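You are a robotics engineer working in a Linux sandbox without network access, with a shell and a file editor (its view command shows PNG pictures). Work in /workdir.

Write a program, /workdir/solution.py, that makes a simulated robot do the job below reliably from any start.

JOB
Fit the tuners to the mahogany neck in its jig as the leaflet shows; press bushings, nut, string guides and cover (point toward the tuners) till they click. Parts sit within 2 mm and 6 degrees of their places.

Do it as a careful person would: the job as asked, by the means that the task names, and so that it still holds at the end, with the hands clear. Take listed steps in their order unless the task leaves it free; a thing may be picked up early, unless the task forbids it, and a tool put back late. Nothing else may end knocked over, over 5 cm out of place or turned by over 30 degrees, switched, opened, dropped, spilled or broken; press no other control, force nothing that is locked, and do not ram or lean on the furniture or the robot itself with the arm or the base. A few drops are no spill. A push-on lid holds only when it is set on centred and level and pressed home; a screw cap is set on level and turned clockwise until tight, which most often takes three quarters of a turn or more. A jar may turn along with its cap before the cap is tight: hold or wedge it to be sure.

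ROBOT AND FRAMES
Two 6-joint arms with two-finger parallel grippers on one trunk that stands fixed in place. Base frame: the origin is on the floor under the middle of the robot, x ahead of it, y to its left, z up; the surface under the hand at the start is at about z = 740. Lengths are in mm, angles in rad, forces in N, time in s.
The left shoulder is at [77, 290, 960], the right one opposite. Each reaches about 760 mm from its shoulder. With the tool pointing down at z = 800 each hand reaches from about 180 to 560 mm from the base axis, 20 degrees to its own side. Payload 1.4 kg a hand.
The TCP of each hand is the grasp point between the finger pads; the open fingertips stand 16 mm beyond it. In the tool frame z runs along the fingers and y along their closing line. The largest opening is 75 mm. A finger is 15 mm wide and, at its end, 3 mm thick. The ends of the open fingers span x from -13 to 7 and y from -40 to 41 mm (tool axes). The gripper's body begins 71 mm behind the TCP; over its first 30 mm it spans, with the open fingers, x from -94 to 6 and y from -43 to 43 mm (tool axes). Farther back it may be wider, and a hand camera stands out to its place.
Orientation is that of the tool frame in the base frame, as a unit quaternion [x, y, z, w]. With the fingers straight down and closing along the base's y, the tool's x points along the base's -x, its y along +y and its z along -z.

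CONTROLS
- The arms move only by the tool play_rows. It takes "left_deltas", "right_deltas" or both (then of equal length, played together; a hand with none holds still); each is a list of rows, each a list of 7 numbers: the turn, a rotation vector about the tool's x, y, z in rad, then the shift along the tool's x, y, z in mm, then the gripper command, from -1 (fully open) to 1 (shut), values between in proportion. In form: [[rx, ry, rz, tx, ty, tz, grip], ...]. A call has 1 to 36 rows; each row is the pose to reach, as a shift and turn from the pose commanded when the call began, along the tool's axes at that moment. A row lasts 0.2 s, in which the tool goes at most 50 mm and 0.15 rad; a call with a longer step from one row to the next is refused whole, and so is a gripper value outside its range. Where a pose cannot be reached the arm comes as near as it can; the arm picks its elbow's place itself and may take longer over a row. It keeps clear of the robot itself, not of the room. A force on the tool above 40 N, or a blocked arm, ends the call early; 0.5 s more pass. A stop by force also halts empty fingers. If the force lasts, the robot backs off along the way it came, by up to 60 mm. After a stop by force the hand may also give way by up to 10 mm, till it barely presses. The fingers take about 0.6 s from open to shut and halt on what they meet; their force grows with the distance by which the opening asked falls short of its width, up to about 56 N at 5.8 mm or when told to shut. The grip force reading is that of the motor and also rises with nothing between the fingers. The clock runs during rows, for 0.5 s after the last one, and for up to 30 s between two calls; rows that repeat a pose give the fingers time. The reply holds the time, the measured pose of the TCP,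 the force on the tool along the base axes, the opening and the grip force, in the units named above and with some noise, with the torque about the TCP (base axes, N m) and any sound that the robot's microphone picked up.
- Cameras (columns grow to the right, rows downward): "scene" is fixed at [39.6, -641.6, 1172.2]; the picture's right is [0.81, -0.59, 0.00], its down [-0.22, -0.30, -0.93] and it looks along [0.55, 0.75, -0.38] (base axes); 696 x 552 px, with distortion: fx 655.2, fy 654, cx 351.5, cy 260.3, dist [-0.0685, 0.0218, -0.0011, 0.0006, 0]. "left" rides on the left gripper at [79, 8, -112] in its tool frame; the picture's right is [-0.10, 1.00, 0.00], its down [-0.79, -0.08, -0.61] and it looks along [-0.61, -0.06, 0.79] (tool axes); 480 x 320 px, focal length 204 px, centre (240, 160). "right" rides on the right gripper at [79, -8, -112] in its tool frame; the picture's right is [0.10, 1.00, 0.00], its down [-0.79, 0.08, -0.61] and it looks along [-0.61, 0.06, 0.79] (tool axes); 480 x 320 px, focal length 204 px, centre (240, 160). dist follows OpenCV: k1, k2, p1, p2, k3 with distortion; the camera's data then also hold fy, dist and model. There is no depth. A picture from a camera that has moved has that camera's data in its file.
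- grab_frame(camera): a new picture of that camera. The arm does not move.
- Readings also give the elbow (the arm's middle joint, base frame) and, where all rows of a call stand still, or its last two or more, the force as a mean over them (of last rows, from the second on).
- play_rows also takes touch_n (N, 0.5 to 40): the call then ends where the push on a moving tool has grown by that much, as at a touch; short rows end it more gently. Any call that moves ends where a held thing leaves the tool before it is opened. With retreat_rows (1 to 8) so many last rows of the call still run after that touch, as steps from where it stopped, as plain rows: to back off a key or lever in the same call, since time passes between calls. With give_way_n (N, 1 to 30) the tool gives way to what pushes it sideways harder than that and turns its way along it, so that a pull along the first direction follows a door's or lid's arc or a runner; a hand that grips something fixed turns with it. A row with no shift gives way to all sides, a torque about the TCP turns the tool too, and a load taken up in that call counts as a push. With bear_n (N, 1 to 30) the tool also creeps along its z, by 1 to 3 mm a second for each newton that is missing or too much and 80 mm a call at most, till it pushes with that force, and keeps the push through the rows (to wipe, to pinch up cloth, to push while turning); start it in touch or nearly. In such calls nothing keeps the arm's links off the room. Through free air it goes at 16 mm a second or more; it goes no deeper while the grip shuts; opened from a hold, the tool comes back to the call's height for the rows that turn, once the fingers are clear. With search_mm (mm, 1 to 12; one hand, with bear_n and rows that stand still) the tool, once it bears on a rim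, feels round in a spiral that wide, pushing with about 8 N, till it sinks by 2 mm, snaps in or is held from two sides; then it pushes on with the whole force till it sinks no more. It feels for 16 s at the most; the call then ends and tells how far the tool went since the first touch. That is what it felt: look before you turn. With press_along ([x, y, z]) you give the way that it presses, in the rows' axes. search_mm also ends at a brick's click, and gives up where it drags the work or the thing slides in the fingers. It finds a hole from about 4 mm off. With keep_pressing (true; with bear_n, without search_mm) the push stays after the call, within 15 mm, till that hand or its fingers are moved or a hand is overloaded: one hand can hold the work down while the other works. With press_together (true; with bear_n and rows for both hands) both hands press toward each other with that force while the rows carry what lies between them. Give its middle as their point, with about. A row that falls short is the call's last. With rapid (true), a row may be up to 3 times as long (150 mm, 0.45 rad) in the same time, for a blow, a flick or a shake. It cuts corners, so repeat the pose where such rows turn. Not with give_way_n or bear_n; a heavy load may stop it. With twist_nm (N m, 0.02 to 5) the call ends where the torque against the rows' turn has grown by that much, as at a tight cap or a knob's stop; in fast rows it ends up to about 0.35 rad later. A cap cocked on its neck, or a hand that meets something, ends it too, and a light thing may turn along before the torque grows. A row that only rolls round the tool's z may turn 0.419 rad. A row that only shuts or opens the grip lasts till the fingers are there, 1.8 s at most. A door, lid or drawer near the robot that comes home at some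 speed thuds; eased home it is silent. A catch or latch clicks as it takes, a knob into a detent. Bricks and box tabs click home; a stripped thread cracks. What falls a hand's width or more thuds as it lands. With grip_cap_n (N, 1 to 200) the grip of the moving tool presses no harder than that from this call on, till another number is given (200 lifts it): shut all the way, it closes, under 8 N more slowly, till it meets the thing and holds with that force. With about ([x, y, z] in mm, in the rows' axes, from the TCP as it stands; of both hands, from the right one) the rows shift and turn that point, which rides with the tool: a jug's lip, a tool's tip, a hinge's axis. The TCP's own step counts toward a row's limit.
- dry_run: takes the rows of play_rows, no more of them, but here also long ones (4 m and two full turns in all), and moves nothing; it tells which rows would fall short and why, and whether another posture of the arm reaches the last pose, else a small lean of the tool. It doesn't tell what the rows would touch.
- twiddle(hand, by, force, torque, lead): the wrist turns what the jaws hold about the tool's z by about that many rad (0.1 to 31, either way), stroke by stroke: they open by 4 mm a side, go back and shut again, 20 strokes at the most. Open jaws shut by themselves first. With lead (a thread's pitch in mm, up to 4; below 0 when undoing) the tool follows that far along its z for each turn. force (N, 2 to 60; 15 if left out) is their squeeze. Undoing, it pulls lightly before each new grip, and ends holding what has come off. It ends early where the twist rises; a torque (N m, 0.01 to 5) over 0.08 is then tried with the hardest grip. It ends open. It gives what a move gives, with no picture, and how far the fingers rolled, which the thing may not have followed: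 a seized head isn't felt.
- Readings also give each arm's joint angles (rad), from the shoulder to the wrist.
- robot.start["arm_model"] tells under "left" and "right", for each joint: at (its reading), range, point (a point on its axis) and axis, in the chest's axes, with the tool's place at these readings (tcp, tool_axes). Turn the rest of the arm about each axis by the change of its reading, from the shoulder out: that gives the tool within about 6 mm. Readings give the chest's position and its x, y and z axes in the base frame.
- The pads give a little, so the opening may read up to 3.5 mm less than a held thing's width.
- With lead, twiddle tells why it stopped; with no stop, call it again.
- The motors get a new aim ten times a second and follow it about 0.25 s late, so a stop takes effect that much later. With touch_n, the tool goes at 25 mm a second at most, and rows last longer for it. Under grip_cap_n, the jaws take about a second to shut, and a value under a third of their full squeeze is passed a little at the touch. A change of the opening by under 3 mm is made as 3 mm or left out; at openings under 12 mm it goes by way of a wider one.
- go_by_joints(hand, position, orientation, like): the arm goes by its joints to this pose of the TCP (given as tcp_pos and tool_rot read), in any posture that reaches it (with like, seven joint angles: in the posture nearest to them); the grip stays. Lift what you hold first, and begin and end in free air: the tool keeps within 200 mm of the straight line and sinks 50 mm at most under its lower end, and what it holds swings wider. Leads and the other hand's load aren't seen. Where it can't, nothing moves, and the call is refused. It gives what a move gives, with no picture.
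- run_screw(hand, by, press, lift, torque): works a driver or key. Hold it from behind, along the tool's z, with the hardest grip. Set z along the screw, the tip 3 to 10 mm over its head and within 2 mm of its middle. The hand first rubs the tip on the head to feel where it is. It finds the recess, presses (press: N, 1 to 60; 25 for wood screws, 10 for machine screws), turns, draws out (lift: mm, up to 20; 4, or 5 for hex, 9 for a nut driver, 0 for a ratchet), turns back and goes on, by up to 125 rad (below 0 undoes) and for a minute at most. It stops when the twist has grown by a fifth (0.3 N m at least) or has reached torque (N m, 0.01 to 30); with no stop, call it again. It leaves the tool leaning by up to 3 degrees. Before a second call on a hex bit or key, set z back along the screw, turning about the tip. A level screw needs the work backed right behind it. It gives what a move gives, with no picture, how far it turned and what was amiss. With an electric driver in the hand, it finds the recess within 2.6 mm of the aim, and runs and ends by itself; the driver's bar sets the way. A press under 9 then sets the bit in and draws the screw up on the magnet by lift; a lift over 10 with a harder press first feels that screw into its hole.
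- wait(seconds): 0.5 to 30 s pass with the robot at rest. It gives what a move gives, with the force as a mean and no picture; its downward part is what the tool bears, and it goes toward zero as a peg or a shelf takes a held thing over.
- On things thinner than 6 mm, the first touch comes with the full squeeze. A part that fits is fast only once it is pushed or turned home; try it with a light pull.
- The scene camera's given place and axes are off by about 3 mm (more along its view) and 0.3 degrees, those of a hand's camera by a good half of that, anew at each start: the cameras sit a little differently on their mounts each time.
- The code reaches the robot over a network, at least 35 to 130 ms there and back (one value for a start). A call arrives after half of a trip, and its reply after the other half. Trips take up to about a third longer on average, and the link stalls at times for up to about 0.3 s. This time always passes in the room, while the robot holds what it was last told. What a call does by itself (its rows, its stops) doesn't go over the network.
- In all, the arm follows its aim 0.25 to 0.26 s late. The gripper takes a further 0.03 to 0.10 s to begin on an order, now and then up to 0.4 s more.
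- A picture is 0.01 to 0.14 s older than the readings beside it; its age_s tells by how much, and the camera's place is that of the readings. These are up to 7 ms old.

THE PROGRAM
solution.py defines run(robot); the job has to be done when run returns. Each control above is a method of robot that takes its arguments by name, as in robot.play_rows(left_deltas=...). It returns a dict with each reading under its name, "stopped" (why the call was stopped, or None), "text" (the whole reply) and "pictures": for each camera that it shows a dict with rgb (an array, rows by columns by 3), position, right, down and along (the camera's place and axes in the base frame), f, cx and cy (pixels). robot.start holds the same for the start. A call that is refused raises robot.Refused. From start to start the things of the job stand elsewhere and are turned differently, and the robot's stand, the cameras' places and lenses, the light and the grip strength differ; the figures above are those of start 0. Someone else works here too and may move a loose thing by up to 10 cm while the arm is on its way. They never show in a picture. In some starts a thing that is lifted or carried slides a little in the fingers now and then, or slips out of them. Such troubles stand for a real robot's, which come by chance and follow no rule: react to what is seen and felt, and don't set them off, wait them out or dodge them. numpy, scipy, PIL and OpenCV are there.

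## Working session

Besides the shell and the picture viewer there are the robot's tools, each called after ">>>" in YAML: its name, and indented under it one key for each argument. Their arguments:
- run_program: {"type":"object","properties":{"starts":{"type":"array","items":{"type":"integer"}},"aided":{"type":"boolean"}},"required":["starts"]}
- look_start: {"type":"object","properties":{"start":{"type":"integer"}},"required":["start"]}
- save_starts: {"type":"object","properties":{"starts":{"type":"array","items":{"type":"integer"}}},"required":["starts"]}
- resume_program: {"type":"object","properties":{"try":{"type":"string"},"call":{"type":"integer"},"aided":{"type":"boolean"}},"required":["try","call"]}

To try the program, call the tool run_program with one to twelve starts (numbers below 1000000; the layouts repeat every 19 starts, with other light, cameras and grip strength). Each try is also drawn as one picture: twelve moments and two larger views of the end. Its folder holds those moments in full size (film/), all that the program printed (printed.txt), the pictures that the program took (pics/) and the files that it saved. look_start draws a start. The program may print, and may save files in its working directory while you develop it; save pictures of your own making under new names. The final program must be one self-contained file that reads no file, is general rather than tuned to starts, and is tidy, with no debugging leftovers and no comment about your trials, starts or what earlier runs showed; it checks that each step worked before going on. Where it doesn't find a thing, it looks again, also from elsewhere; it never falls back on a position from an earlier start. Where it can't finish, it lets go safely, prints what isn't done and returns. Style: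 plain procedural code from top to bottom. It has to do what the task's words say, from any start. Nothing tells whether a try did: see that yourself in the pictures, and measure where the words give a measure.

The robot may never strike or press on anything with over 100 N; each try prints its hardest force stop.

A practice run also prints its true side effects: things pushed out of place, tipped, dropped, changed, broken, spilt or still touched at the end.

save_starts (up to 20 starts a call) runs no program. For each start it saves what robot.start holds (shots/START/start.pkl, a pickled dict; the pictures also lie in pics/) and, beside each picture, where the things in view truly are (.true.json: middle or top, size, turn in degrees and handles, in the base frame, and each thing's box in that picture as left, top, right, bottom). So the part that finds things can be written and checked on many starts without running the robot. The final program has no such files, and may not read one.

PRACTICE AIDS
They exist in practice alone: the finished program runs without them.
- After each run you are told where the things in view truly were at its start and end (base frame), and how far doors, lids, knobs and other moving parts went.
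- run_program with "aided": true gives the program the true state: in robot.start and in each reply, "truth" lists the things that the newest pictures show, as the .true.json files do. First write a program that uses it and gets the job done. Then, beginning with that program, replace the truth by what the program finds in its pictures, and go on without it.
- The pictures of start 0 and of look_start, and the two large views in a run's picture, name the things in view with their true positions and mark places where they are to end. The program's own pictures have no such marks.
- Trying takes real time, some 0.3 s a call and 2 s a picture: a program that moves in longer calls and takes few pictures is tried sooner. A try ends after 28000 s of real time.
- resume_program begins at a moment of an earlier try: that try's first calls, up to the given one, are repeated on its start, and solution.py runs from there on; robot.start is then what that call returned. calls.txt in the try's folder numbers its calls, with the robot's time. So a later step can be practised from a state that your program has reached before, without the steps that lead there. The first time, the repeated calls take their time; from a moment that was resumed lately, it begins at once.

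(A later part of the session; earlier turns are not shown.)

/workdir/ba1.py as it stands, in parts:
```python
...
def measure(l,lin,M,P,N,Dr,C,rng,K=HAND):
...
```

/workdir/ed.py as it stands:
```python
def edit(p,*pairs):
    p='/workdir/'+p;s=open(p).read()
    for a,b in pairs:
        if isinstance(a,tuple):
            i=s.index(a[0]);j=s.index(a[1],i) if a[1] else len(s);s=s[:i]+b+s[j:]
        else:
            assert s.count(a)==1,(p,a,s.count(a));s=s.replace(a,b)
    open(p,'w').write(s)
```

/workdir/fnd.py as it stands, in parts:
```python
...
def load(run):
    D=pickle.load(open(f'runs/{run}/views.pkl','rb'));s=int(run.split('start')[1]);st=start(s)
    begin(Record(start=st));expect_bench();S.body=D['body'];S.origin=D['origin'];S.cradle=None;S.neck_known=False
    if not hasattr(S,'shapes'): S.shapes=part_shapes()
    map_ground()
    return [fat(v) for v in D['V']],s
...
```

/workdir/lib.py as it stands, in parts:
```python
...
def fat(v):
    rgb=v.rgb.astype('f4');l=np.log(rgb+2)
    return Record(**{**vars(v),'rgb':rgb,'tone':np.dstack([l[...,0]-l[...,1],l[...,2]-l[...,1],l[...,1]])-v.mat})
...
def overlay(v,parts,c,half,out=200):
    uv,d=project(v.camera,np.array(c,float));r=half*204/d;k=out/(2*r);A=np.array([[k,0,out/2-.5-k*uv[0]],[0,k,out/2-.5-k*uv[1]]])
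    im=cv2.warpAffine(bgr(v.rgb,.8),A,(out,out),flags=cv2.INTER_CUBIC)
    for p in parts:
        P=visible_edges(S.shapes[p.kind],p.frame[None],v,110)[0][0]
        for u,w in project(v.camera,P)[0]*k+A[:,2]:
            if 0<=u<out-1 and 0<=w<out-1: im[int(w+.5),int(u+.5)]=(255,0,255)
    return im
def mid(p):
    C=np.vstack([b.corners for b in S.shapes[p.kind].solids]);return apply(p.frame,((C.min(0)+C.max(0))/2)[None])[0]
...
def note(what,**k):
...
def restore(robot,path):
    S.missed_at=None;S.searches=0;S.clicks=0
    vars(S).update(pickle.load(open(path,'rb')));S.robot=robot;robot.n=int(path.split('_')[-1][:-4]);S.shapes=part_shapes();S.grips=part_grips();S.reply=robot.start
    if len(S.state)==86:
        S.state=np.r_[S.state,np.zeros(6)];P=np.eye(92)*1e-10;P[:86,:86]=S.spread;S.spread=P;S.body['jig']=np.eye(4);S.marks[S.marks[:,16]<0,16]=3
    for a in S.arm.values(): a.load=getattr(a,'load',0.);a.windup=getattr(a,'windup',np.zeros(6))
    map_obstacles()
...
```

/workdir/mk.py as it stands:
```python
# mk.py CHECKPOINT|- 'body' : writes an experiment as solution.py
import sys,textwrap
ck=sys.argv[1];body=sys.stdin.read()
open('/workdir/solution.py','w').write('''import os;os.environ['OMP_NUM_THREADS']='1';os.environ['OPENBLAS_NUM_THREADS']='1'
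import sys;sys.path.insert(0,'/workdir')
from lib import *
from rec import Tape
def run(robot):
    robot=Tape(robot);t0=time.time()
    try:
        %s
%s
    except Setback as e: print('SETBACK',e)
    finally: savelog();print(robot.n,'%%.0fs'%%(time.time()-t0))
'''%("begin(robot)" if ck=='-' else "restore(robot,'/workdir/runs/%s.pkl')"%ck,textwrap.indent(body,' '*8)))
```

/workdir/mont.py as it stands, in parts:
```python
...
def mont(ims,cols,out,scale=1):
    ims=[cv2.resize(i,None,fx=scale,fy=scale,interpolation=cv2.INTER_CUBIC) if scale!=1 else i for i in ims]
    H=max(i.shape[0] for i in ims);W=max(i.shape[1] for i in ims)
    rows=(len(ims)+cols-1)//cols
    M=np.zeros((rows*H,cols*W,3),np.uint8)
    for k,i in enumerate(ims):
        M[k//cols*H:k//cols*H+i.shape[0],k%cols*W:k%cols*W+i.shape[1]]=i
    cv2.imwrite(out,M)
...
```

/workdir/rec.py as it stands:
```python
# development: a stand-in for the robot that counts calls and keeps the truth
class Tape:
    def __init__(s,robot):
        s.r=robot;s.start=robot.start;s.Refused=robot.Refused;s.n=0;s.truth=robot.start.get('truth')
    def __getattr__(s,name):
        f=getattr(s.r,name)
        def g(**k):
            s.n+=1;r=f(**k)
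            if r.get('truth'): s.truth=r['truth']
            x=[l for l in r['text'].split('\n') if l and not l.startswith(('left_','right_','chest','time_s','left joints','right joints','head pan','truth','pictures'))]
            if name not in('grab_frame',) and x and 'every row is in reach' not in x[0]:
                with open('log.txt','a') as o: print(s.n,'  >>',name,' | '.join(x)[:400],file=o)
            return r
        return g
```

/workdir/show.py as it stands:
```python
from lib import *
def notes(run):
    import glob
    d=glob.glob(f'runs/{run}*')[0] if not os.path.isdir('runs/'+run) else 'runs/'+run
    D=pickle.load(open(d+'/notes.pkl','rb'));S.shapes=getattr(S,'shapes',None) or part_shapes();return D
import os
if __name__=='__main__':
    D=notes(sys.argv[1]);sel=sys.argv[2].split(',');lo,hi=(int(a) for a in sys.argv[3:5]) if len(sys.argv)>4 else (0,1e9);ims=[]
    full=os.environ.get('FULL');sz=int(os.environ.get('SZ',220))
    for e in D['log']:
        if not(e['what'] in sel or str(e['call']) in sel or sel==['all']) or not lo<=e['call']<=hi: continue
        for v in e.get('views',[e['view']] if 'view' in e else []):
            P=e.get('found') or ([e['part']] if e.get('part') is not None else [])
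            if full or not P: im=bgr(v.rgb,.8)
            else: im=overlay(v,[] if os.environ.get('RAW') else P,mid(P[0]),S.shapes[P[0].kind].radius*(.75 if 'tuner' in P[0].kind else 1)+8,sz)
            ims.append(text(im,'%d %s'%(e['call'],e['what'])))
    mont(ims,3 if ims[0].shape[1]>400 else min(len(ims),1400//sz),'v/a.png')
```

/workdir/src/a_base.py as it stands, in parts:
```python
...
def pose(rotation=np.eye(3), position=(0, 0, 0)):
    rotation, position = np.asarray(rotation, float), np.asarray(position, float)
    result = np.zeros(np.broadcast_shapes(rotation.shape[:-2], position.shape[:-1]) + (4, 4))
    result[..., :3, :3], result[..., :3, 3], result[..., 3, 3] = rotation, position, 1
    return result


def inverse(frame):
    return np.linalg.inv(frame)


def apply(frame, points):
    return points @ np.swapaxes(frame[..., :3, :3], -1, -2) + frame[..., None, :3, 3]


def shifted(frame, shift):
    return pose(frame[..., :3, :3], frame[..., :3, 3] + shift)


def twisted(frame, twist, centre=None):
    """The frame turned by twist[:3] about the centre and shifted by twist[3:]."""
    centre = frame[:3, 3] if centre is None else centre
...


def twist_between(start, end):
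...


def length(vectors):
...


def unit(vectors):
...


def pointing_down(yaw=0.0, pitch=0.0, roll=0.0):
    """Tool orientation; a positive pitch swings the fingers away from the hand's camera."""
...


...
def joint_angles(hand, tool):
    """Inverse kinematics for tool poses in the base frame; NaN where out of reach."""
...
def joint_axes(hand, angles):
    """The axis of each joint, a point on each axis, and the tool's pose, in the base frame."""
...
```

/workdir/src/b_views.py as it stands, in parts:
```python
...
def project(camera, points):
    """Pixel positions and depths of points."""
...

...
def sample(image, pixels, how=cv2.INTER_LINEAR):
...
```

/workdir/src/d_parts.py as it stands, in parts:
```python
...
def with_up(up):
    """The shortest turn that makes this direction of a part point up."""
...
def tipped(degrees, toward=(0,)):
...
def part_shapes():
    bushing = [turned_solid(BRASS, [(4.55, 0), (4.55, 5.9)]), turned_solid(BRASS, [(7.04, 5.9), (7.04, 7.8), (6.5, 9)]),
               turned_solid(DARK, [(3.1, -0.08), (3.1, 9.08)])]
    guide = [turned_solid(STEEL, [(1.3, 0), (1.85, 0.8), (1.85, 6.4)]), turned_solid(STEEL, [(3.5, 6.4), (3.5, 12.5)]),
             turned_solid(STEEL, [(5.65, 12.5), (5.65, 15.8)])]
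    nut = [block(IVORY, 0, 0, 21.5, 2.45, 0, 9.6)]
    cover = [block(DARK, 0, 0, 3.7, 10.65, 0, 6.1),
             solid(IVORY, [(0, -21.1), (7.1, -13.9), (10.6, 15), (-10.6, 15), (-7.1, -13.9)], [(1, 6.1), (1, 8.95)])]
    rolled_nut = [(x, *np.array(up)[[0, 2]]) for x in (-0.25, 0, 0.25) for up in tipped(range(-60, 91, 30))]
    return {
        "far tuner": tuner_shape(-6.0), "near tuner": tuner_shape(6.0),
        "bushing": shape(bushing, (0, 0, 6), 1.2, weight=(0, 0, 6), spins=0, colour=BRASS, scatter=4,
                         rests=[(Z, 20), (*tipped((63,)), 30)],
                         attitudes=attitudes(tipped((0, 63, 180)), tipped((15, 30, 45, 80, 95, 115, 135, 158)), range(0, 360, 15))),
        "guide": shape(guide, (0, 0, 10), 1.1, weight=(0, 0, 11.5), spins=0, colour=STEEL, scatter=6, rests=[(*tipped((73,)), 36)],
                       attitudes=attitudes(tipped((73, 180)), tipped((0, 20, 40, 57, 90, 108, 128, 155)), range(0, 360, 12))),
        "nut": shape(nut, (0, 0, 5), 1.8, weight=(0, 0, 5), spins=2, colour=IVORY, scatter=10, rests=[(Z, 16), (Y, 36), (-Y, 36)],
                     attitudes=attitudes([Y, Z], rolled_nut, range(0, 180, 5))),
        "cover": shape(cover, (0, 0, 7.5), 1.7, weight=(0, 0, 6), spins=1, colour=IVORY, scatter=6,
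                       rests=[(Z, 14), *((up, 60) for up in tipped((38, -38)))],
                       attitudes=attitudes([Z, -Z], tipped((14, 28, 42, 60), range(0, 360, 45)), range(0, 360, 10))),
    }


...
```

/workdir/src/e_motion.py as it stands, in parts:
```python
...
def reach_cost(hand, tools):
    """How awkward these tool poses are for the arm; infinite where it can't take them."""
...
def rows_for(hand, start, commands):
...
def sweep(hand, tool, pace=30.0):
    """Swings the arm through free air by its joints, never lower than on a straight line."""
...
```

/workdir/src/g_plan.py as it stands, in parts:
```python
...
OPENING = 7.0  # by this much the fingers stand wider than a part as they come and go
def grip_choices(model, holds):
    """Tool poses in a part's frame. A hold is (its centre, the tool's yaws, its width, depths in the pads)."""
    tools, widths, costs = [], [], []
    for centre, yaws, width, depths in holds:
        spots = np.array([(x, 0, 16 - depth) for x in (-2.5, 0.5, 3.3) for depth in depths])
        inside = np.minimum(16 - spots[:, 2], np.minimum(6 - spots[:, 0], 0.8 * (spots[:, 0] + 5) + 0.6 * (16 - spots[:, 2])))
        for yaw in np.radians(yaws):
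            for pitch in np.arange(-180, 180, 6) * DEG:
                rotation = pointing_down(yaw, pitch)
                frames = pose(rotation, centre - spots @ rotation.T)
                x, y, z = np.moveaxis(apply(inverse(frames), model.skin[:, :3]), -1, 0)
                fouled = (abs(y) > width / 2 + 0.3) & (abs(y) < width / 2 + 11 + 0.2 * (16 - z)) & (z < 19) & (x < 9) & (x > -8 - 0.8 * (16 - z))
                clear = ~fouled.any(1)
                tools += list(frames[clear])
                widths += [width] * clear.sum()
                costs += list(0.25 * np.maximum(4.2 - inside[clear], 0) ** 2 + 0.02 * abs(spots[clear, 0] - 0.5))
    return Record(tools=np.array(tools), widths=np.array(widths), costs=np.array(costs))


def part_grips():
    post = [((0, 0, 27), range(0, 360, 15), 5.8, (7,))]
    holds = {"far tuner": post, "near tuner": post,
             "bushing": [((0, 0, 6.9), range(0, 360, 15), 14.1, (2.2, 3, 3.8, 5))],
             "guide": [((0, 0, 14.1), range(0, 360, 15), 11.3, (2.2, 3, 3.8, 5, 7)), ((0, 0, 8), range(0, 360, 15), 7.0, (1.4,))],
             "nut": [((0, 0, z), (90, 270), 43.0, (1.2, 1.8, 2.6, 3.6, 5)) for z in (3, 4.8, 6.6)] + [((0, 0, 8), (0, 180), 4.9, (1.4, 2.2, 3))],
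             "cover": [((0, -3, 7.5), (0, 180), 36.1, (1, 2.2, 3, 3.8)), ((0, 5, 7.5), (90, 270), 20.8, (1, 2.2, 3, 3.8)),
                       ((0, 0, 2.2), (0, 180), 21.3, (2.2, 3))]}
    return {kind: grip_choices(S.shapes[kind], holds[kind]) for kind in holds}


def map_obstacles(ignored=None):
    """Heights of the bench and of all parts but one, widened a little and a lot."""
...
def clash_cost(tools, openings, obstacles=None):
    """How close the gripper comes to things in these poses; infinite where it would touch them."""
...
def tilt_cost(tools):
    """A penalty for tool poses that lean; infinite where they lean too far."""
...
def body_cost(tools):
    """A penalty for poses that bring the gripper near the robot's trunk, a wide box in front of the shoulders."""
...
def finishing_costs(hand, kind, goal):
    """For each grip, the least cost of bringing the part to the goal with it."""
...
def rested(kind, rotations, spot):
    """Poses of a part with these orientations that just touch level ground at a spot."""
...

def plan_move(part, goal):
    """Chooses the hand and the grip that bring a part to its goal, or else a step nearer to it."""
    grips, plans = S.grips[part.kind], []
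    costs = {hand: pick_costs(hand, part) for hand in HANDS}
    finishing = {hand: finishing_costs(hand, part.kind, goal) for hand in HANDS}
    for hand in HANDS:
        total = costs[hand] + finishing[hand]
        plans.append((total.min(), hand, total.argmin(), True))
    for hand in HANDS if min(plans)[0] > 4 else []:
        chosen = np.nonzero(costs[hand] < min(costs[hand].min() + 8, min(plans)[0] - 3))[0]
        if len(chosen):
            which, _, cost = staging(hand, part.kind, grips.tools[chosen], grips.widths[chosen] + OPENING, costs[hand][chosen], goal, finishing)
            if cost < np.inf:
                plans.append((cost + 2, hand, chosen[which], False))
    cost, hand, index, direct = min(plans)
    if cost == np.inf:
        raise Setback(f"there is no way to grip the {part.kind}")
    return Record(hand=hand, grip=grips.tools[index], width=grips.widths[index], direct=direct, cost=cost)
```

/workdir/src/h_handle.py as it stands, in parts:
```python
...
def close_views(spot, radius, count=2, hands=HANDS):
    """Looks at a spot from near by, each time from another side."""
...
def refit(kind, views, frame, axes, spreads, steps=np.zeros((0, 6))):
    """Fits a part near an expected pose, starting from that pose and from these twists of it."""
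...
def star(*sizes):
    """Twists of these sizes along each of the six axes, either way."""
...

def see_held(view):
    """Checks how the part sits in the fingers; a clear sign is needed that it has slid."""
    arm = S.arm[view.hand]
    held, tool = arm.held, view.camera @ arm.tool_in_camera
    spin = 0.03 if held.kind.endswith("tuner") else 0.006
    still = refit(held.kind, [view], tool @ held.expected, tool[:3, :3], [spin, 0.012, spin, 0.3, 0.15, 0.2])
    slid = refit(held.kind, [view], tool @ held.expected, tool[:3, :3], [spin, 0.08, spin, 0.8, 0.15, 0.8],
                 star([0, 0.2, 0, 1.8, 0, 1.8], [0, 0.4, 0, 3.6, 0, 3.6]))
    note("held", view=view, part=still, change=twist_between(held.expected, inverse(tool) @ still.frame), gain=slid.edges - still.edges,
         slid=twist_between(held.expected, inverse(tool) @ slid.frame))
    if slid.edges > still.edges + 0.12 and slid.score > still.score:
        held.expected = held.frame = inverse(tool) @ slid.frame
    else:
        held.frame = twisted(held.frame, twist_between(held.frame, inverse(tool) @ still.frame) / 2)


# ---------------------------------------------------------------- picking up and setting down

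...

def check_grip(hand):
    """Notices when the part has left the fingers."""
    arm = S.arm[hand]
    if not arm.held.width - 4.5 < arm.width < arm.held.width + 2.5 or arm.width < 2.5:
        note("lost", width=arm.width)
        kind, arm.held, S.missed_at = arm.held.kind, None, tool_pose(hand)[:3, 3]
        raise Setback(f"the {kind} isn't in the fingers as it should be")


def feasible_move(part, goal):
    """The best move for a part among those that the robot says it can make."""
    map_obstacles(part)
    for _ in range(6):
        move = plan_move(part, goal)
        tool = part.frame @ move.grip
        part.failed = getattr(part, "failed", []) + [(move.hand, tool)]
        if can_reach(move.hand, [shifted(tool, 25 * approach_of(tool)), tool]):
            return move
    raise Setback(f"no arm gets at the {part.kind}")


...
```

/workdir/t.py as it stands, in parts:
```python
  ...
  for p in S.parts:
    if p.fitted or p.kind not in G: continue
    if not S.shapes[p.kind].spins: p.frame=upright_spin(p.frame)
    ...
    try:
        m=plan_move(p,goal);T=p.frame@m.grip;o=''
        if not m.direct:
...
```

```bash
cd /workdir && ls shots | head -30; python - <<'E'
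import json,glob
for s in (9,):
    seen={}
    for f in glob.glob(f'shots/{s}/pics/*.true.json'):
        d=json.load(open(f))
        for t in (d if isinstance(d,list) else d.get('things',d)):
            seen[(t['name'],tuple(t['centre']))]=t
    for k,t in sorted(seen.items()): print(k,t.get('tilt'),t.get('yaw'))
E
```

```text
0
1
10
11
12
13
14
15
16
17
18
2
3
4
5
6
7
8
9
('bass side tuner', (462.0, -184.0, 767.0)) 0 70.0
('bass side tuner', (542.0, -220.0, 767.0)) 0 -95.0
('bass side tuner', (638.0, -207.0, 767.0)) 0 -46.0
('bone nut', (387.0, 370.0, 751.0)) 90 -179.0
('mahogany neck', (661.0, 160.0, 777.0)) 0 -90.0
('string guide', (449.0, 164.0, 748.0)) 180 16.0
('treble side tuner', (459.0, -293.0, 767.0)) 0 -35.0
('treble side tuner', (555.0, -276.0, 767.0)) 0 -175.0
('treble side tuner', (626.0, -357.0, 762.0)) 20 -155.0
('truss rod cover', (441.0, 280.0, 751.0)) 37 140.0
('tuner bushing', (394.0, -24.0, 753.0)) 0 -77.0
('tuner bushing', (398.0, -80.0, 753.0)) 0 77.0
('tuner bushing', (406.0, 226.0, 754.0)) 6 86.0
('tuner bushing', (409.0, 115.0, 753.0)) 0 93.0
('tuner bushing', (418.0, 195.0, 753.0)) 0 150.0
('tuner bushing', (435.0, -25.0, 753.0)) 0 5.0
```

```bash
cd /workdir && python - <<'E'
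import json,glob
for s in range(19):
    seen={}
    for f in glob.glob(f'shots/{s}/pics/*.true.json'):
        d=json.load(open(f))
        for t in (d if isinstance(d,list) else d.get('things',d)):
            seen[(t['name'],tuple(t['centre']))]=t
    o={}
    for k,t in sorted(seen.items()):
        n=k[0].split()[-1]
        if n=='neck': nk=k[1];continue
        o.setdefault(n,[]).append((int(k[1][0]),int(k[1][1]),int(k[1][2]),t.get('tilt')))
    print(s,'neck',nk[:2],'|',*[f"{n}:{o.get(n)}" for n in ('guide','nut','cover')],'bush',[(b[2]-740,b[3]) for b in o['bushing']],'tun',[b[3] for b in o['tuner']])
E
```

```text
0 neck (605.0, 210.0) | guide:[(317, 328, 744, 73)] nut:[(395, 410, 742, 90)] cover:[(332, 259, 751, 38)] bush [(13, 0), (13, 0), (13, 0), (6, 63), (4, 0), (4, 0)] tun [0, 0, 0, 0, 0, 0]
1 neck (514.0, 267.0) | guide:[(292, 424, 744, 73)] nut:[(225, 462, 742, 90)] cover:[(294, 335, 749, 31)] bush [(4, 0), (6, 19), (13, 0), (13, 0), (4, 0), (4, 0)] tun [0, 0, 10, 0, 0, 42]
2 neck (483.0, 54.0) | guide:[(243, 180, 744, 73)] nut:[(214, 244, 751, 90)] cover:[(176, 192, 746, 40)] bush [(4, 0), (6, 73), (13, 0), (13, 0), (4, 0), (4, 0)] tun [14, 0, 0, 0, 0, 0]
3 neck (564.0, 230.0) | guide:[(320, 409, 753, 73)] nut:[(305, 326, 751, 90)] cover:[(305, 366, 754, 0)] bush [(4, 180), (4, 0), (4, 0), (13, 0), (13, 0), (6, 67)] tun [30, 0, 25, 16, 0, 23]
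4 neck (518.0, 201.0) | guide:[(206, 207, 744, 73)] nut:[(278, 410, 751, 79)] cover:[(231, 302, 754, 0)] bush [(13, 0), (13, 0), (4, 0), (4, 0), (4, 0), (4, 0)] tun [0, 0, 32, 0, 0, 0]
5 neck (598.0, 125.0) | guide:[(314, 210, 753, 73)] nut:[(282, 307, 749, 104)] cover:[(287, 244, 754, 0)] bush [(4, 0), (6, 68), (13, 0), (13, 0), (6, 18), (4, 0)] tun [0, 0, 0, 16, 0, 38]
6 neck (637.0, 226.0) | guide:[(397, 157, 744, 73)] nut:[(326, 418, 745, 180)] cover:[(395, 320, 749, 31)] bush [(6, 63), (13, 0), (13, 0), (13, 0), (13, 0), (6, 18)] tun [0, 0, 0, 0, 0, 0]
7 neck (552.0, 97.0) | guide:[(280, 58, 753, 73)] nut:[(327, 342, 742, 90)] cover:[(281, 219, 754, 0)] bush [(13, 0), (13, 0), (13, 0), (6, 63), (4, 0), (4, 0)] tun [0, 0, 0, 31, 0, 15]
8 neck (520.0, 231.0) | guide:[(258, 275, 758, 0)] nut:[(235, 412, 751, 90)] cover:[(287, 221, 751, 41)] bush [(13, 0), (13, 0), (6, 65), (13, 0), (13, 0), (13, 0)] tun [48, 0, 0, 0, 0, 0]
9 neck (661.0, 160.0) | guide:[(449, 164, 748, 180)] nut:[(387, 370, 751, 90)] cover:[(441, 280, 751, 37)] bush [(13, 0), (13, 0), (14, 6), (13, 0), (13, 0), (13, 0)] tun [0, 0, 0, 0, 0, 20]
10 neck (586.0, 201.0) | guide:[(349, 345, 744, 73)] nut:[(353, 394, 742, 90)] cover:[(278, 316, 745, 12)] bush [(4, 0), (13, 0), (13, 0), (13, 0), (4, 0), (4, 0)] tun [0, 0, 0, 18, 0, 33]
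11 neck (663.0, 280.0) | guide:[(451, 226, 748, 180)] nut:[(463, 392, 742, 90)] cover:[(396, 352, 754, 0)] bush [(4, 0), (4, 0), (13, 0), (13, 0), (13, 0), (7, 80)] tun [26, 9, 15, 37, 17, 0]
12 neck (665.0, 224.0) | guide:[(444, 81, 744, 73)] nut:[(424, 404, 751, 90)] cover:[(412, 339, 754, 0)] bush [(4, 0), (6, 63), (13, 0), (13, 0), (13, 0), (13, 0)] tun [0, 0, 28, 16, 0, 0]
13 neck (652.0, 197.0) | guide:[(466, 223, 744, 73)] nut:[(412, 405, 754, 0)] cover:[(412, 339, 754, 0)] bush [(4, 0), (6, 66), (13, 0), (13, 0), (6, 69), (4, 0)] tun [0, 38, 0, 0, 0, 27]
14 neck (685.0, 228.0) | guide:[(423, 132, 753, 73)] nut:[(384, 378, 750, 99)] cover:[(430, 368, 754, 0)] bush [(4, 0), (13, 0), (13, 0), (13, 0), (4, 0), (4, 0)] tun [0, 0, 0, 30, 0, 34]
15 neck (513.0, 46.0) | guide:[(267, 89, 753, 73)] nut:[(296, 144, 749, 90)] cover:[(262, 189, 754, 0)] bush [(4, 0), (4, 0), (13, 0), (13, 0), (13, 0), (4, 0)] tun [0, 0, 0, 0, 0, 0]
16 neck (678.0, 182.0) | guide:[(452, 265, 744, 73)] nut:[(412, 340, 751, 90)] cover:[(366, 291, 745, 0)] bush [(13, 0), (13, 0), (13, 0), (7, 82), (4, 0), (4, 0)] tun [0, 16, 14, 0, 0, 0]
17 neck (559.0, 180.0) | guide:[(351, 105, 748, 180)] nut:[(281, 372, 749, 80)] cover:[(294, 225, 754, 0)] bush [(4, 0), (13, 0), (13, 0), (13, 0), (13, 0), (4, 0)] tun [0, 0, 0, 90, 0, 25]
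18 neck (582.0, 223.0) | guide:[(260, 287, 744, 73)] nut:[(346, 417, 742, 90)] cover:[(345, 342, 749, 32)] bush [(4, 0), (13, 0), (13, 0), (7, 90), (4, 0), (4, 0)] tun [0, 0, 0, 0, 26, 0]
```

```bash
cd /workdir && ls runs/015_start9 runs/015_start9/pics | head -20; cat > t3.py <<'E'
from show import *
class R: start={};Refused=Exception
restore(R(),'runs/015_start9/ck_87.pkl');del S.robot.n
D=notes('015_start9');print([(e['what'],e['call'],len(e.get('views',[]))) for e in D['log']][:12])
for p in S.parts:
    if p.kind=='cover':
        print(p.frame.round(2));map_obstacles(p);g=S.grips['cover'];T=p.frame@g.tools
        t=tilt_cost(T);r=reach_cost('left',T);b=body_cost(T);c=clash_cost(T,g.widths+OPENING)
        for w in np.unique(g.widths):
            m=g.widths==w;print(w,m.sum(),[(np.isfinite(x)&m).sum() for x in (t,r,b,c,t+r,t+c,t+r+c)])
E
python t3.py
```

```text
runs/015_start9:
calls.txt
ck_87.pkl
film
film.png
log.txt
notes.pkl
pics
printed.txt
solution.py

runs/015_start9/pics:
000_left.json
000_left.png
000_right.json
000_right.png
000_scene.json
000_scene.png
004_right.json
004_right.png
[('checkpoint', 87, 0), ('inspect', 98, 2), ('plan', 98, 0), ('settle', 103, 0), ('before', 104, 0), ('settle', 105, 0), ('settle', 106, 0), ('settle', 107, 0), ('settle', 108, 0), ('settle', 109, 0), ('settle', 110, 0), ('shut', 111, 0)]
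[[  -0.6     0.61    0.51 -101.81]
 [  -0.8    -0.5    -0.34  347.99]
 [   0.05   -0.62    0.79  746.21]
 [   0.      0.      0.      1.  ]]
20.8 1440 [np.int64(480), np.int64(203), np.int64(1440), np.int64(24), np.int64(179), np.int64(24), np.int64(5)]
36.1 1440 [np.int64(432), np.int64(288), np.int64(1440), np.int64(0), np.int64(192), np.int64(0), np.int64(0)]
```

```bash
cd /workdir && python - <<'E'
from ed import edit
edit('src/g_plan.py',
("(z < 19) & (x < 9) & (x > -8 - 0.8 * (16 - z))","(z < 17.5) & (x < 7.5) & (x > -6.5 - 0.8 * (16 - z))"),
("((0, 0, 8), range(0, 360, 15), 7.0, (1.4,))]","((0, 0, 7.4), range(0, 360, 15), 7.0, (1.4, 2.2))]"),
("""((0, 5, 7.5), (90, 270), 20.8, (1, 2.2, 3, 3.8)),
                       ((0, 0, 2.2), (0, 180), 21.3, (2.2, 3))]}""","""((0, 5, 7.5), (90, 270), 20.8, (1, 2.2, 3, 3.8)),
                       ((0, -7, 7.5), (90, 270), 18.0, (1, 2.2, 3)), ((0, 0, 2.2), (0, 180), 21.3, (1.4, 2.2, 3))]}"""),
("def plan_move(part, goal):","def plan_move(part, goal, detour):"),
('''or else a step nearer to it."""''','''or else, at the cost of a detour, a step nearer to it."""'''),
("if min(plans)[0] > 4 else []","if min(plans)[0] > detour + 2 else []"),
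("min(plans)[0] - 3))[0]","min(plans)[0] - detour))[0]"),
("plans.append((cost + 2, hand","plans.append((cost + detour, hand"))
edit('src/d_parts.py',("rests=[(*tipped((73,)), 36)]","rests=[(*tipped((73,)), 40)]"))
E
sed -i 's/plan_move(p,goal)/plan_move(p,goal,3.5)/' t.py; sed -i "s/if p.fitted or p.kind not in G: continue/if p.fitted or p.kind not in G or p.kind=='bushing' and tilt(p)<5: continue/" t.py; python t.py 017_start0/ck_87 015_start9/ck_87 $(cd runs; ls 017_start2/ck_*.pkl | head -1 | sed 's/.pkl//')
python - <<'E'
from show import *
D=notes('037');print([(e['what'],e['call'],len(e.get('views',[])),e.get('found') and e['found'][0].kind) for e in D['log'] if 'views' in e])
E
```

```text
017_start0/ck_87 [485.61 -19.33   0.  ]
cover [-159.  278.  746.] t38 left 18.0 True 10.1 pitch 44  0.4s
nut [-97. 428. 740.] t0 left 43.0 True 1.7 pitch 18  0.1s
bushing [-104.  263.  744.] t63 left 14.1 True 4.6 pitch -3  0.2s
guide [-87. 145. 742.] t73 left 11.3 False 6.0 pitch 1 stage at [-79. 190. 758.] tilt 73 tool 1 1.1s
guide [-167.  349.  742.] t73 left 11.3 False 5.5 pitch 1 stage at [-128.  374.  767.] tilt 73 tool 1 0.7s
015_start9/ck_87 [537.42 -67.56   0.  ]
cover [-102.  348.  746.] t38 left 18.0 False 10.9 pitch -2 stage at [-174.  -98.  758.] tilt 0 tool 36 0.7s
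nut [-155.  443.  751.] t90 left 43.0 False 27.8 pitch 12 stage at [-164. -106.  759.] tilt 108 tool 30 0.8s
bushing [-136.  294.  749.] t6 left 14.1 True 3.7 pitch 46  0.2s
bushing [-106.   44.  750.] t6 right 14.1 True 2.9 pitch 38  0.2s
bushing [-133.  183.  749.] t6 right 14.1 True 2.7 pitch 31  0.2s
guide [-93. 232. 756.] t180 left 7.0 False 11.1 pitch 36 stage at [-179.  167.  759.] tilt 113 tool -31 1.0s
guide [-165.  232.  756.] t180 left 7.0 False 11.1 pitch 36 stage at [-179.  167.  759.] tilt 113 tool -31 1.0s
guide [  91. -204.  751.] t73 right 11.3 False 8.0 pitch 37 stage at [-180.   65.  761.] tilt 63 tool 27 0.7s
017_start2/ck_125 [ 326.69 -176.01    0.  ]
cover [-162.  360.  744.] t40 there is no way to grip the cover
nut [-129.  416.  752.] t82 there is no way to grip the nut
bushing [-112.  273.  750.] t12 right 14.1 True 0.6 pitch -1  0.2s
bushing [-133.    2.  762.] t156 there is no way to grip the bushing
bushing [-155.   51.  745.] t63 there is no way to grip the bushing
guide [-104.  354.  742.] t73 there is no way to grip the guide
guide [-97. 223. 742.] t73 there is no way to grip the guide
[('nut', 598, 5, None)]
```

```bash
cd /workdir && python t2.py 017_start2/ck_125; cat > t3.py <<'E'
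from show import *
class R: start={};Refused=Exception
restore(R(),'runs/015_start9/ck_87.pkl');del S.robot.n
S.body['neck']=pose(position=770.3*Z);map_obstacles();goal=S.body['neck']@pose(position=(0,103.3,22))
g=S.grips['nut'];ang=np.degrees(np.arctan2(-g.tools[:,2,0],-g.tools[:,2,2])).round()
for h in HANDS:
    f=finishing_costs(h,'nut',goal)+g.costs
    print(h,[(int(a),round(f[(ang==a)&(g.widths>40)].min(),1)) for a in np.unique(ang) if np.isfinite(f[(ang==a)&(g.widths>40)].min(initial=np.inf))])
T=rested('nut',with_up(Y)[None],TABLE*Z)@g.tools;c=tilt_cost(T)+clash_cost(T,g.widths+OPENING,[np.broadcast_to(TABLE,MAP_SIZE)]*3)+g.costs
print([(int(a),round(c[(ang==a)&(g.widths>40)].min(),1)) for a in np.unique(ang) if np.isfinite(c[(ang==a)&(g.widths>40)].min(initial=np.inf))])
E
python t3.py | sed 's/np.float64//g'
```

```text
017_start2/ck_125 [ 326.69 -176.01    0.  ]
cover [-162.  360.  744.] t40 az 152 lift -1.1
    left pick min inf fin min 0.4 direct inf = inf+inf (grip 2.6) w 36 pitch -140
    right pick min inf fin min 0.0 direct inf = inf+inf (grip 2.6) w 36 pitch -140
nut [-129.  416.  752.] t82 az -79 lift -0.9
    left pick min inf fin min 0.3 direct inf = inf+inf (grip 2.3) w 43 pitch -98
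    right pick min inf fin min 0.0 direct inf = inf+inf (grip 2.3) w 43 pitch -98
guide [-104.  354.  742.] t73 az -51 lift -0.0
    left pick min inf fin min 0.4 direct inf = inf+inf (grip 1.1) w 11 pitch 107
    right pick min inf fin min 0.0 direct inf = inf+inf (grip 1.1) w 11 pitch 107
guide [-97. 223. 742.] t73 az 100 lift -0.0
    left pick min inf fin min 0.4 direct inf = inf+inf (grip 1.1) w 11 pitch 107
    right pick min inf fin min 0.0 direct inf = inf+inf (grip 1.1) w 11 pitch 107
left [(-36, (3.4)), (-30, (2.8)), (-24, (3.0)), (-18, (3.2)), (-12, (4.2)), (-6, (7.5)), (24, (8.2)), (30, (4.9)), (36, (3.9)), (42, (3.4)), (48, (3.3))]
right [(36, (9.8)), (42, (5.2)), (48, (4.3)), (54, (4.6))]
[(-114, (3.9)), (-108, (3.3)), (-102, (3.0)), (-96, (2.6)), (-90, (2.1)), (-84, (2.7)), (-78, (3.0)), (-72, (3.4)), (66, (3.9)), (72, (3.3)), (78, (3.0)), (84, (2.6)), (90, (2.1)), (96, (2.7)), (102, (3.0)), (108, (3.4))]
```

```bash
cd /workdir && python - <<'E'
from ed import edit
edit('src/g_plan.py',
("for x in (-2.5, 0.5, 3.3) for depth in depths])","for x in (-2.5, 0.5, 3.3) for depth in depths] + [(x, 0, 16 - depths[0]) for x in (-4.2, 4.8)])"))
E
cat > t3.py <<'E'
from show import *
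class R: start={};Refused=Exception
restore(R(),'runs/017_start2/ck_125.pkl');del S.robot.n
print(S.state[:6],S.state[34:40])
for p in S.parts:
    if p.kind in('cover','guide','nut'):
        map_obstacles(p);g=S.grips[p.kind];T=p.frame@g.tools
        t=tilt_cost(T);r=reach_cost('left',T);b=body_cost(T);c=clash_cost(T,g.widths+OPENING)
        print(p.kind,(p.frame[:3,3]+S.origin).round(),len(T),[int(np.isfinite(x).sum()) for x in (t,t+r,t+b,t+c,t+r+b,t+r+c,t+b+c,t+r+b+c)])
        k=(t+c).argmin();print('   ',joint_angles('left',shifted(T[k],S.origin)))
E
python t3.py
```

```text
[-0.01  0.   -0.01 -0.03 -0.03 -0.03] [ 0.   -0.    0.01 -0.07  0.03 -0.02]
cover [165. 184. 744.] 4368 [1343, 430, 0, 36, 0, 1, 0, 0]
    [0.71 0.59 2.26 0.74 1.49 0.19]
nut [197. 240. 752.] 7440 [2040, 1488, 0, 656, 0, 486, 0, 0]
    [ 0.12 -0.07  2.91  0.29  1.53  1.88]
guide [223. 178. 742.] 27482 [4770, 1972, 2366, 0, 1378, 0, 0, 0]
    [ 0.12 -3.93  1.97  3.13  0.85 -2.87]
guide [230.  47. 742.] 27482 [4770, 1925, 2327, 0, 1046, 0, 0, 0]
    [1.11  nan  nan  nan 1.84 0.08]
guide [ 109. -517.  742.] 27482 [4770, 0, 2070, 370, 0, 0, 161, 0]
    [ 1.51   nan   nan   nan  1.57 -0.12]
```

```bash
cd /workdir && ls runs | tr '\n' ' '; grep -l dry_run runs/*/solution.py; ls *.py *.pkl; cat runs/$(ls runs | grep '^03[3-8]' | while read d; do grep -q dry_run runs/$d/solution.py && echo $d; done | tail -1)/solution.py | tail -32
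```

```text
002_start1 003_start0 004_start0 004_start1 004_start2 004_start9 005_start0 005_start10 005_start17 006_start0 006_start9 007_start0 008_start0 008_start2 008_start9 009_start0 010_start0 011_start0 011_start21 012_start0 013_start0 014_start0 015_start0 015_start9 016_start0 017_start0 017_start2 018_start0 019_start0 020_start0 021_start0 022_start0 023_start0 024_start0 025_start0 026_start0 027_start0 028_start0 029_start0 030_start0 031_start0 032_start0 033_start0 034_start0 035_start0 036_start0 037_start0 038_start0 runs/006_start0/solution.py
runs/006_start9/solution.py
runs/034_start0/solution.py
ba0.py
ba1.py
ba2.pkl
ba2.py
ba3.pkl
ba3.py
crops.py
dev.py
dims.py
ed.py
exp_tuner.py
fing.py
fnd.py
km.pkl
km.py
km2.py
lib.py
mk.py
mont.py
nk.py
plot.py
rec.py
show.py
simarm.py
solution.py
t.py
t2.py
t3.py
util.py
import os;os.environ['OMP_NUM_THREADS']='1';os.environ['OPENBLAS_NUM_THREADS']='1'
import sys;sys.path.insert(0,'/workdir')
from lib import *
from rec import Tape
def run(robot):
    robot=Tape(robot);t0=time.time()
    try:
        begin(robot)
        rng=np.random.default_rng(1);S.origin=np.zeros(3);R=[]
        sweep("right",PARKED["right"])
        sweep("left",pose(pointing_down(0.0),(380,300,900)))
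        while len(R)<900:
            T=pose(pointing_down(rng.uniform(-np.pi,np.pi),rng.uniform(-0.6,1.0),0),(rng.uniform(150,400),rng.uniform(-150,520),rng.uniform(750,860)))
            q=joint_angles("left",T)
            if np.isnan(q).any() or (q<LOWER+.06).any() or (q>UPPER-.06).any(): continue
            arm=S.arm["left"]
            way=[joint_axes("left",a)[2] for a in np.linspace(arm.angles,q,5)[1:-1]]+[T]
            try: r=robot.r.dry_run(left_deltas=rows_for("left",arm.reading,way))
            except robot.Refused: continue
            R.append((T,q,[l for l in r['text'].split('\n') if 'fall short' in l or 'in reach' in l]))
        pickle.dump((R,S.arm['left'].model),open('body.pkl','wb'))

    except Setback as e: print('SETBACK',e)
    finally: savelog();print(robot.n,'%.0fs'%(time.time()-t0))
```

```bash
cd /workdir && python mk.py - <<'E'
S.origin=np.zeros(3);R=[]
sweep("right",PARKED["right"])
sweep("left",pose(pointing_down(0.0),(330,220,880)))
arm=S.arm["left"]
for y in (190,):
  for yaw in range(-180,180,30):
    for pitch in (-50,-25,0,25,50):
      for roll in (0,-35,35) if pitch==0 else (0,):
        lo,hi=130,270;last=None
        for _ in range(5):
            x=(lo+hi)/2;T=pose(pointing_down(yaw*DEG,pitch*DEG,roll*DEG),(0,0,0));T[:3,3]=np.array([x,y,742])-16*T[:3,2]
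            q=joint_angles("left",T)
            if np.isnan(q).any() or (q<LOWER+.03).any() or (q>UPPER-.03).any(): ok=False;txt='ik'
            else:
                way=[joint_axes("left",a)[2] for a in np.linspace(arm.angles,q,5)[1:-1]]+[T]
                txt=[l for l in robot.r.dry_run(left_deltas=rows_for("left",arm.reading,way))['text'].split('\n') if 'fall short' in l];ok=not txt
            R.append((T,q,txt,y,yaw,pitch,roll,x,ok))
            if ok: hi=x
            else: lo=x
pickle.dump(R,open('body.pkl','wb'))
E
```

```text
(no output)
```

>>> run_program:
  starts: [2]
  aided: true

```text
start 2: the program crashed; ended at 3 s after 1 calls; force stops 0; side effects: none; picture: runs/039_start2/film.png
truly, at the start (base frame, mm): mahogany neck middle [483.0, 54.0, 777.0], turned -89.0 degrees; bass side tuner middle [189.0, -406.0, 761.0], turned 96.0 degrees; bass side tuner middle [268.0, -287.0, 767.0], turned -23.0 degrees; bass side tuner middle [509.0, -311.0, 758.0], turned -26.0 degrees; treble side tuner middle [252.0, -386.0, 767.0], turned -178.0 degrees; treble side tuner middle [345.0, -394.0, 767.0], turned 90.0 degrees; treble side tuner middle [463.0, -431.0, 767.0], turned -159.0 degrees; tuner bushing middle [246.0, 16.0, 744.0], turned -74.0 degrees; tuner bushing middle [247.0, -118.0, 744.0], turned 151.0 degrees; tuner bushing middle [229.0, 106.0, 753.0], turned 141.0 degrees; tuner bushing middle [182.0, -117.0, 746.0], turned 107.0 degrees; tuner bushing middle [212.0, -167.0, 753.0], turned -90.0 degrees; tuner bushing middle [179.0, -181.0, 744.0], turned -90.0 degrees; bone nut middle [214.0, 244.0, 751.0], turned 86.0 degrees; truss rod cover middle [176.0, 192.0, 746.0], turned -119.0 degrees; string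 guide middle [243.0, 180.0, 744.0], turned 127.0 degrees
truly, at the end (base frame, mm): mahogany neck middle [483.0, 54.0, 777.0], turned -89.0 degrees; bass side tuner middle [268.0, -287.0, 767.0], turned -23.0 degrees; bass side tuner middle [509.0, -311.0, 758.0], turned -26.0 degrees; treble side tuner middle [252.0, -386.0, 767.0], turned -178.0 degrees; treble side tuner middle [345.0, -394.0, 767.0], turned 90.0 degrees; treble side tuner middle [463.0, -431.0, 767.0], turned -159.0 degrees; tuner bushing middle [246.0, 16.0, 744.0], turned -74.0 degrees; tuner bushing middle [247.0, -118.0, 744.0], turned 151.0 degrees; tuner bushing middle [229.0, 106.0, 753.0], turned 141.0 degrees; tuner bushing middle [182.0, -117.0, 746.0], turned 107.0 degrees; tuner bushing middle [212.0, -167.0, 753.0], turned -90.0 degrees; tuner bushing middle [179.0, -181.0, 744.0], turned -90.0 degrees; bone nut middle [214.0, 244.0, 751.0], turned 86.0 degrees; string guide middle [243.0, 180.0, 744.0], turned 127.0 degrees; string guide middle [244.0, 64.0, 744.0], turned -90.0 degrees; fittings board middle [212.0, 20.0, 748.0], turned -90.0 degrees
1 1s
Traceback (most recent call last):
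  File "solution.py", line 10, in run
    sweep("right",PARKED["right"])
    ~~~~~^^^^^^^^^^^^^^^^^^^^^^^^^
  File "/workdir/src/e_motion.py", line 225, in sweep
    if follow(hand, readings[first:first + 24])["stopped"]:
       ~~~~~~^^^^^^^^^^^^^^^^^^^^^^^^^^^^^^^^^^
  File "/workdir/src/e_motion.py", line 79, in follow
    return play(hand, rows_for(hand, start, commands), **options)
  File "/workdir/src/e_motion.py", line 46, in play
    check_grip(each)
    ~~~~~~~~~~^^^^^^
  File "/workdir/src/h_handle.py", line 123, in check_grip
    if not arm.held.width - 4.5 < arm.width < arm.held.width + 2.5 or arm.width < 2.5:
           ^^^^^^^^^^^^^^
AttributeError: 'NoneType' object has no attribute 'width'
```

```bash
cd /workdir && cat > t3.py <<'E'
from show import *
R=pickle.load(open('runs/039_start2/body.pkl','rb'));S.origin=np.zeros(3)
def room(T):
    p=apply(T,np.array([[-44.0, 0, -77], [92, 0, -109], [-19, 0, -10]]));p[...,1]=abs(p[...,1])
    return (length(np.maximum(p-[146,418,828],0))-[92,37,66]).min(-1)
o={}
for i in range(0,len(R),5):
    g=R[i:i+5];ok=[r for r in g if r[-1]];bad=[r for r in g if not r[-1]]
    b=min(ok,key=lambda r:r[7]) if ok else None;w=max(bad,key=lambda r:r[7]) if bad else None
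    o.setdefault(g[0][4],[]).append('%d/%d:'%g[0][5:7]+('%.0f(%+.0f)%s'%(b[7],room(b[0]),'k' if w and w[2]=='ik' else '') if b else '-'))
for k,v in o.items(): print(k,*v)
print({r[2][0][:200] for r in R[200:260] if r[2] and r[2]!='ik'}.pop())
E
python t3.py
```

```text
Traceback (most recent call last):
  File "/workdir/t3.py", line 2, in <module>
    R=pickle.load(open('runs/039_start2/body.pkl','rb'));S.origin=np.zeros(3)
                  ~~~~^^^^^^^^^^^^^^^^^^^^^^^^^^^^^^^^^
FileNotFoundError: [Errno 2] No such file or directory: 'runs/039_start2/body.pkl'
```

```bash
cd /workdir && python - <<'E'
from ed import edit
edit('src/h_handle.py',
(("def see_held(view):","# ---------------------------------------------------------------- picking up"),'''def measure(kind, goal, rise):
    """How a part sits that should be at a goal, or up to so far above it; None if it isn't to be seen there."""
    model = S.shapes[kind]
    map_obstacles()
    views = close_views(apply(goal, model.hull).mean(0), model.radius)
    steps = np.vstack([star([0.2, 0.2, 0, 1.5, 1.5, 0]) + np.r_[np.zeros(5), lift] for lift in (0, rise)] + [np.r_[np.zeros(5), rise / 2]])
    seen = refit(kind, views, goal, np.eye(3), [0.1, 0.1, 0.1, 2, 2, 3], steps)
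    note("measure", views=views, part=seen, off=twist_between(goal, seen.frame))
    return seen.frame if seen.colour > 0.1 and seen.edges > 0.15 else None


def nut_slots(frame, view):
    """How much darker the nut is where its string slots would be than between them, and how well they would show."""
    sight = unit(apply(inverse(frame), view.camera[None, :3, 3])[0] - [0, 0, 9.6])
    lines = [(y, 9.6, sight[2]) for y in (-1.2, 1.2)] + [(2.45 * np.sign(sight[1]), 8.95, abs(sight[1]))]
    xs = np.arange(-17.5, 18, 3.5)[:, None] + np.linspace(-0.9, 0.9, 7)
    dips = weight = 0.0
    for y, z, facing in lines:
        pixels = project(view.camera, apply(frame, np.c_[xs.ravel(), np.tile([y, z], (xs.size, 1))]))[0].reshape(*xs.shape, 2)
        if facing > 0.2 and not sample(view.mask, pixels, cv2.INTER_NEAREST).any():
            light = sample(view.tone[..., 2].copy(), pixels, cv2.INTER_CUBIC).min(1)
            dips += facing * np.mean(light[1::2] - (light[:-1:2] + light[2::2]) / 2)
            weight += facing
    return dips, weight


'''),
(("def check_grip(hand):","def feasible_move"),""))
E
cat > t3.py <<'E'
from show import *
import glob
class R: start={};Refused=Exception
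restore(R(),'runs/028_start0/ck_404.pkl');del S.robot.n
D=notes('037');ims=[]
for e in D['log']:
    if e['what']=='nut':
        V=[fat(v) for v in e['views']];print(e.keys());p=e['part']
        for k in range(4):
            F=p.frame@twisted(np.eye(4),np.r_[k*np.pi/2,0,0,0,0,0],np.array([0,0,4.8]))
            if k%2==0: print(k,F[2,:3],[tuple(np.round(nut_slots(F,v),3).tolist()) for v in V])
        ims+=[overlay(v,[],mid(p),28,270) for v in V]
mont(ims,5,'v/a.png')
E
python t3.py
```

```text
dict_keys(['what', 'call', 'views', 'part', 'f', 'truth', 'body'])
0 [-0.   -0.02  1.  ] [(0.18, 1.966), (0.142, 1.301), (-0.067, 1.985), (-0.003, 1.286), (0.019, 1.828)]
2 [-0.    0.02 -1.  ] [(0.093, 0.351), (0.0, 0.0), (0.014, 0.611), (0.0, 0.0), (0.007, 0.211)]
```

>>> run_program:
  starts: [2]
  aided: true

```text
start 2: the program ran to its end; ended at 19 s after 259 calls; force stops 0; side effects: none; picture: runs/040_start2/film.png
truly, at the start (base frame, mm): mahogany neck middle [483.0, 54.0, 777.0], turned -89.0 degrees; bass side tuner middle [189.0, -406.0, 761.0], turned 96.0 degrees; bass side tuner middle [268.0, -287.0, 767.0], turned -23.0 degrees; bass side tuner middle [509.0, -311.0, 758.0], turned -26.0 degrees; treble side tuner middle [252.0, -386.0, 767.0], turned -178.0 degrees; treble side tuner middle [345.0, -394.0, 767.0], turned 90.0 degrees; treble side tuner middle [463.0, -431.0, 767.0], turned -159.0 degrees; tuner bushing middle [246.0, 16.0, 744.0], turned -74.0 degrees; tuner bushing middle [247.0, -118.0, 744.0], turned 151.0 degrees; tuner bushing middle [229.0, 106.0, 753.0], turned 141.0 degrees; tuner bushing middle [182.0, -117.0, 746.0], turned 107.0 degrees; tuner bushing middle [212.0, -167.0, 753.0], turned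 -90.0 degrees; tuner bushing middle [179.0, -181.0, 744.0], turned -90.0 degrees; bone nut middle [214.0, 244.0, 751.0], turned 86.0 degrees; truss rod cover middle [176.0, 192.0, 746.0], turned -119.0 degrees; string guide middle [243.0, 180.0, 744.0], turned 127.0 degrees
truly, at the end (base frame, mm): mahogany neck middle [483.0, 54.0, 777.0], turned -89.0 degrees; bass side tuner middle [268.0, -287.0, 767.0], turned -23.0 degrees; bass side tuner middle [509.0, -311.0, 758.0], turned -26.0 degrees; treble side tuner middle [252.0, -386.0, 767.0], turned -178.0 degrees; treble side tuner middle [345.0, -394.0, 767.0], turned 90.0 degrees; treble side tuner middle [463.0, -431.0, 767.0], turned -159.0 degrees; tuner bushing middle [246.0, 16.0, 744.0], turned -74.0 degrees; tuner bushing middle [247.0, -118.0, 744.0], turned 151.0 degrees; tuner bushing middle [229.0, 106.0, 753.0], turned 141.0 degrees; tuner bushing middle [182.0, -117.0, 746.0], turned 107.0 degrees; tuner bushing middle [212.0, -167.0, 753.0], turned -90.0 degrees; tuner bushing middle [179.0, -181.0, 744.0], turned -90.0 degrees; bone nut middle [214.0, 244.0, 751.0], turned 86.0 degrees; string guide middle [243.0, 180.0, 744.0], turned 127.0 degrees; string guide middle [244.0, 64.0, 744.0], turned -90.0 degrees; neck jig middle [342.0, 71.0, 755.0], turned -90.0 degrees
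2 23s
```

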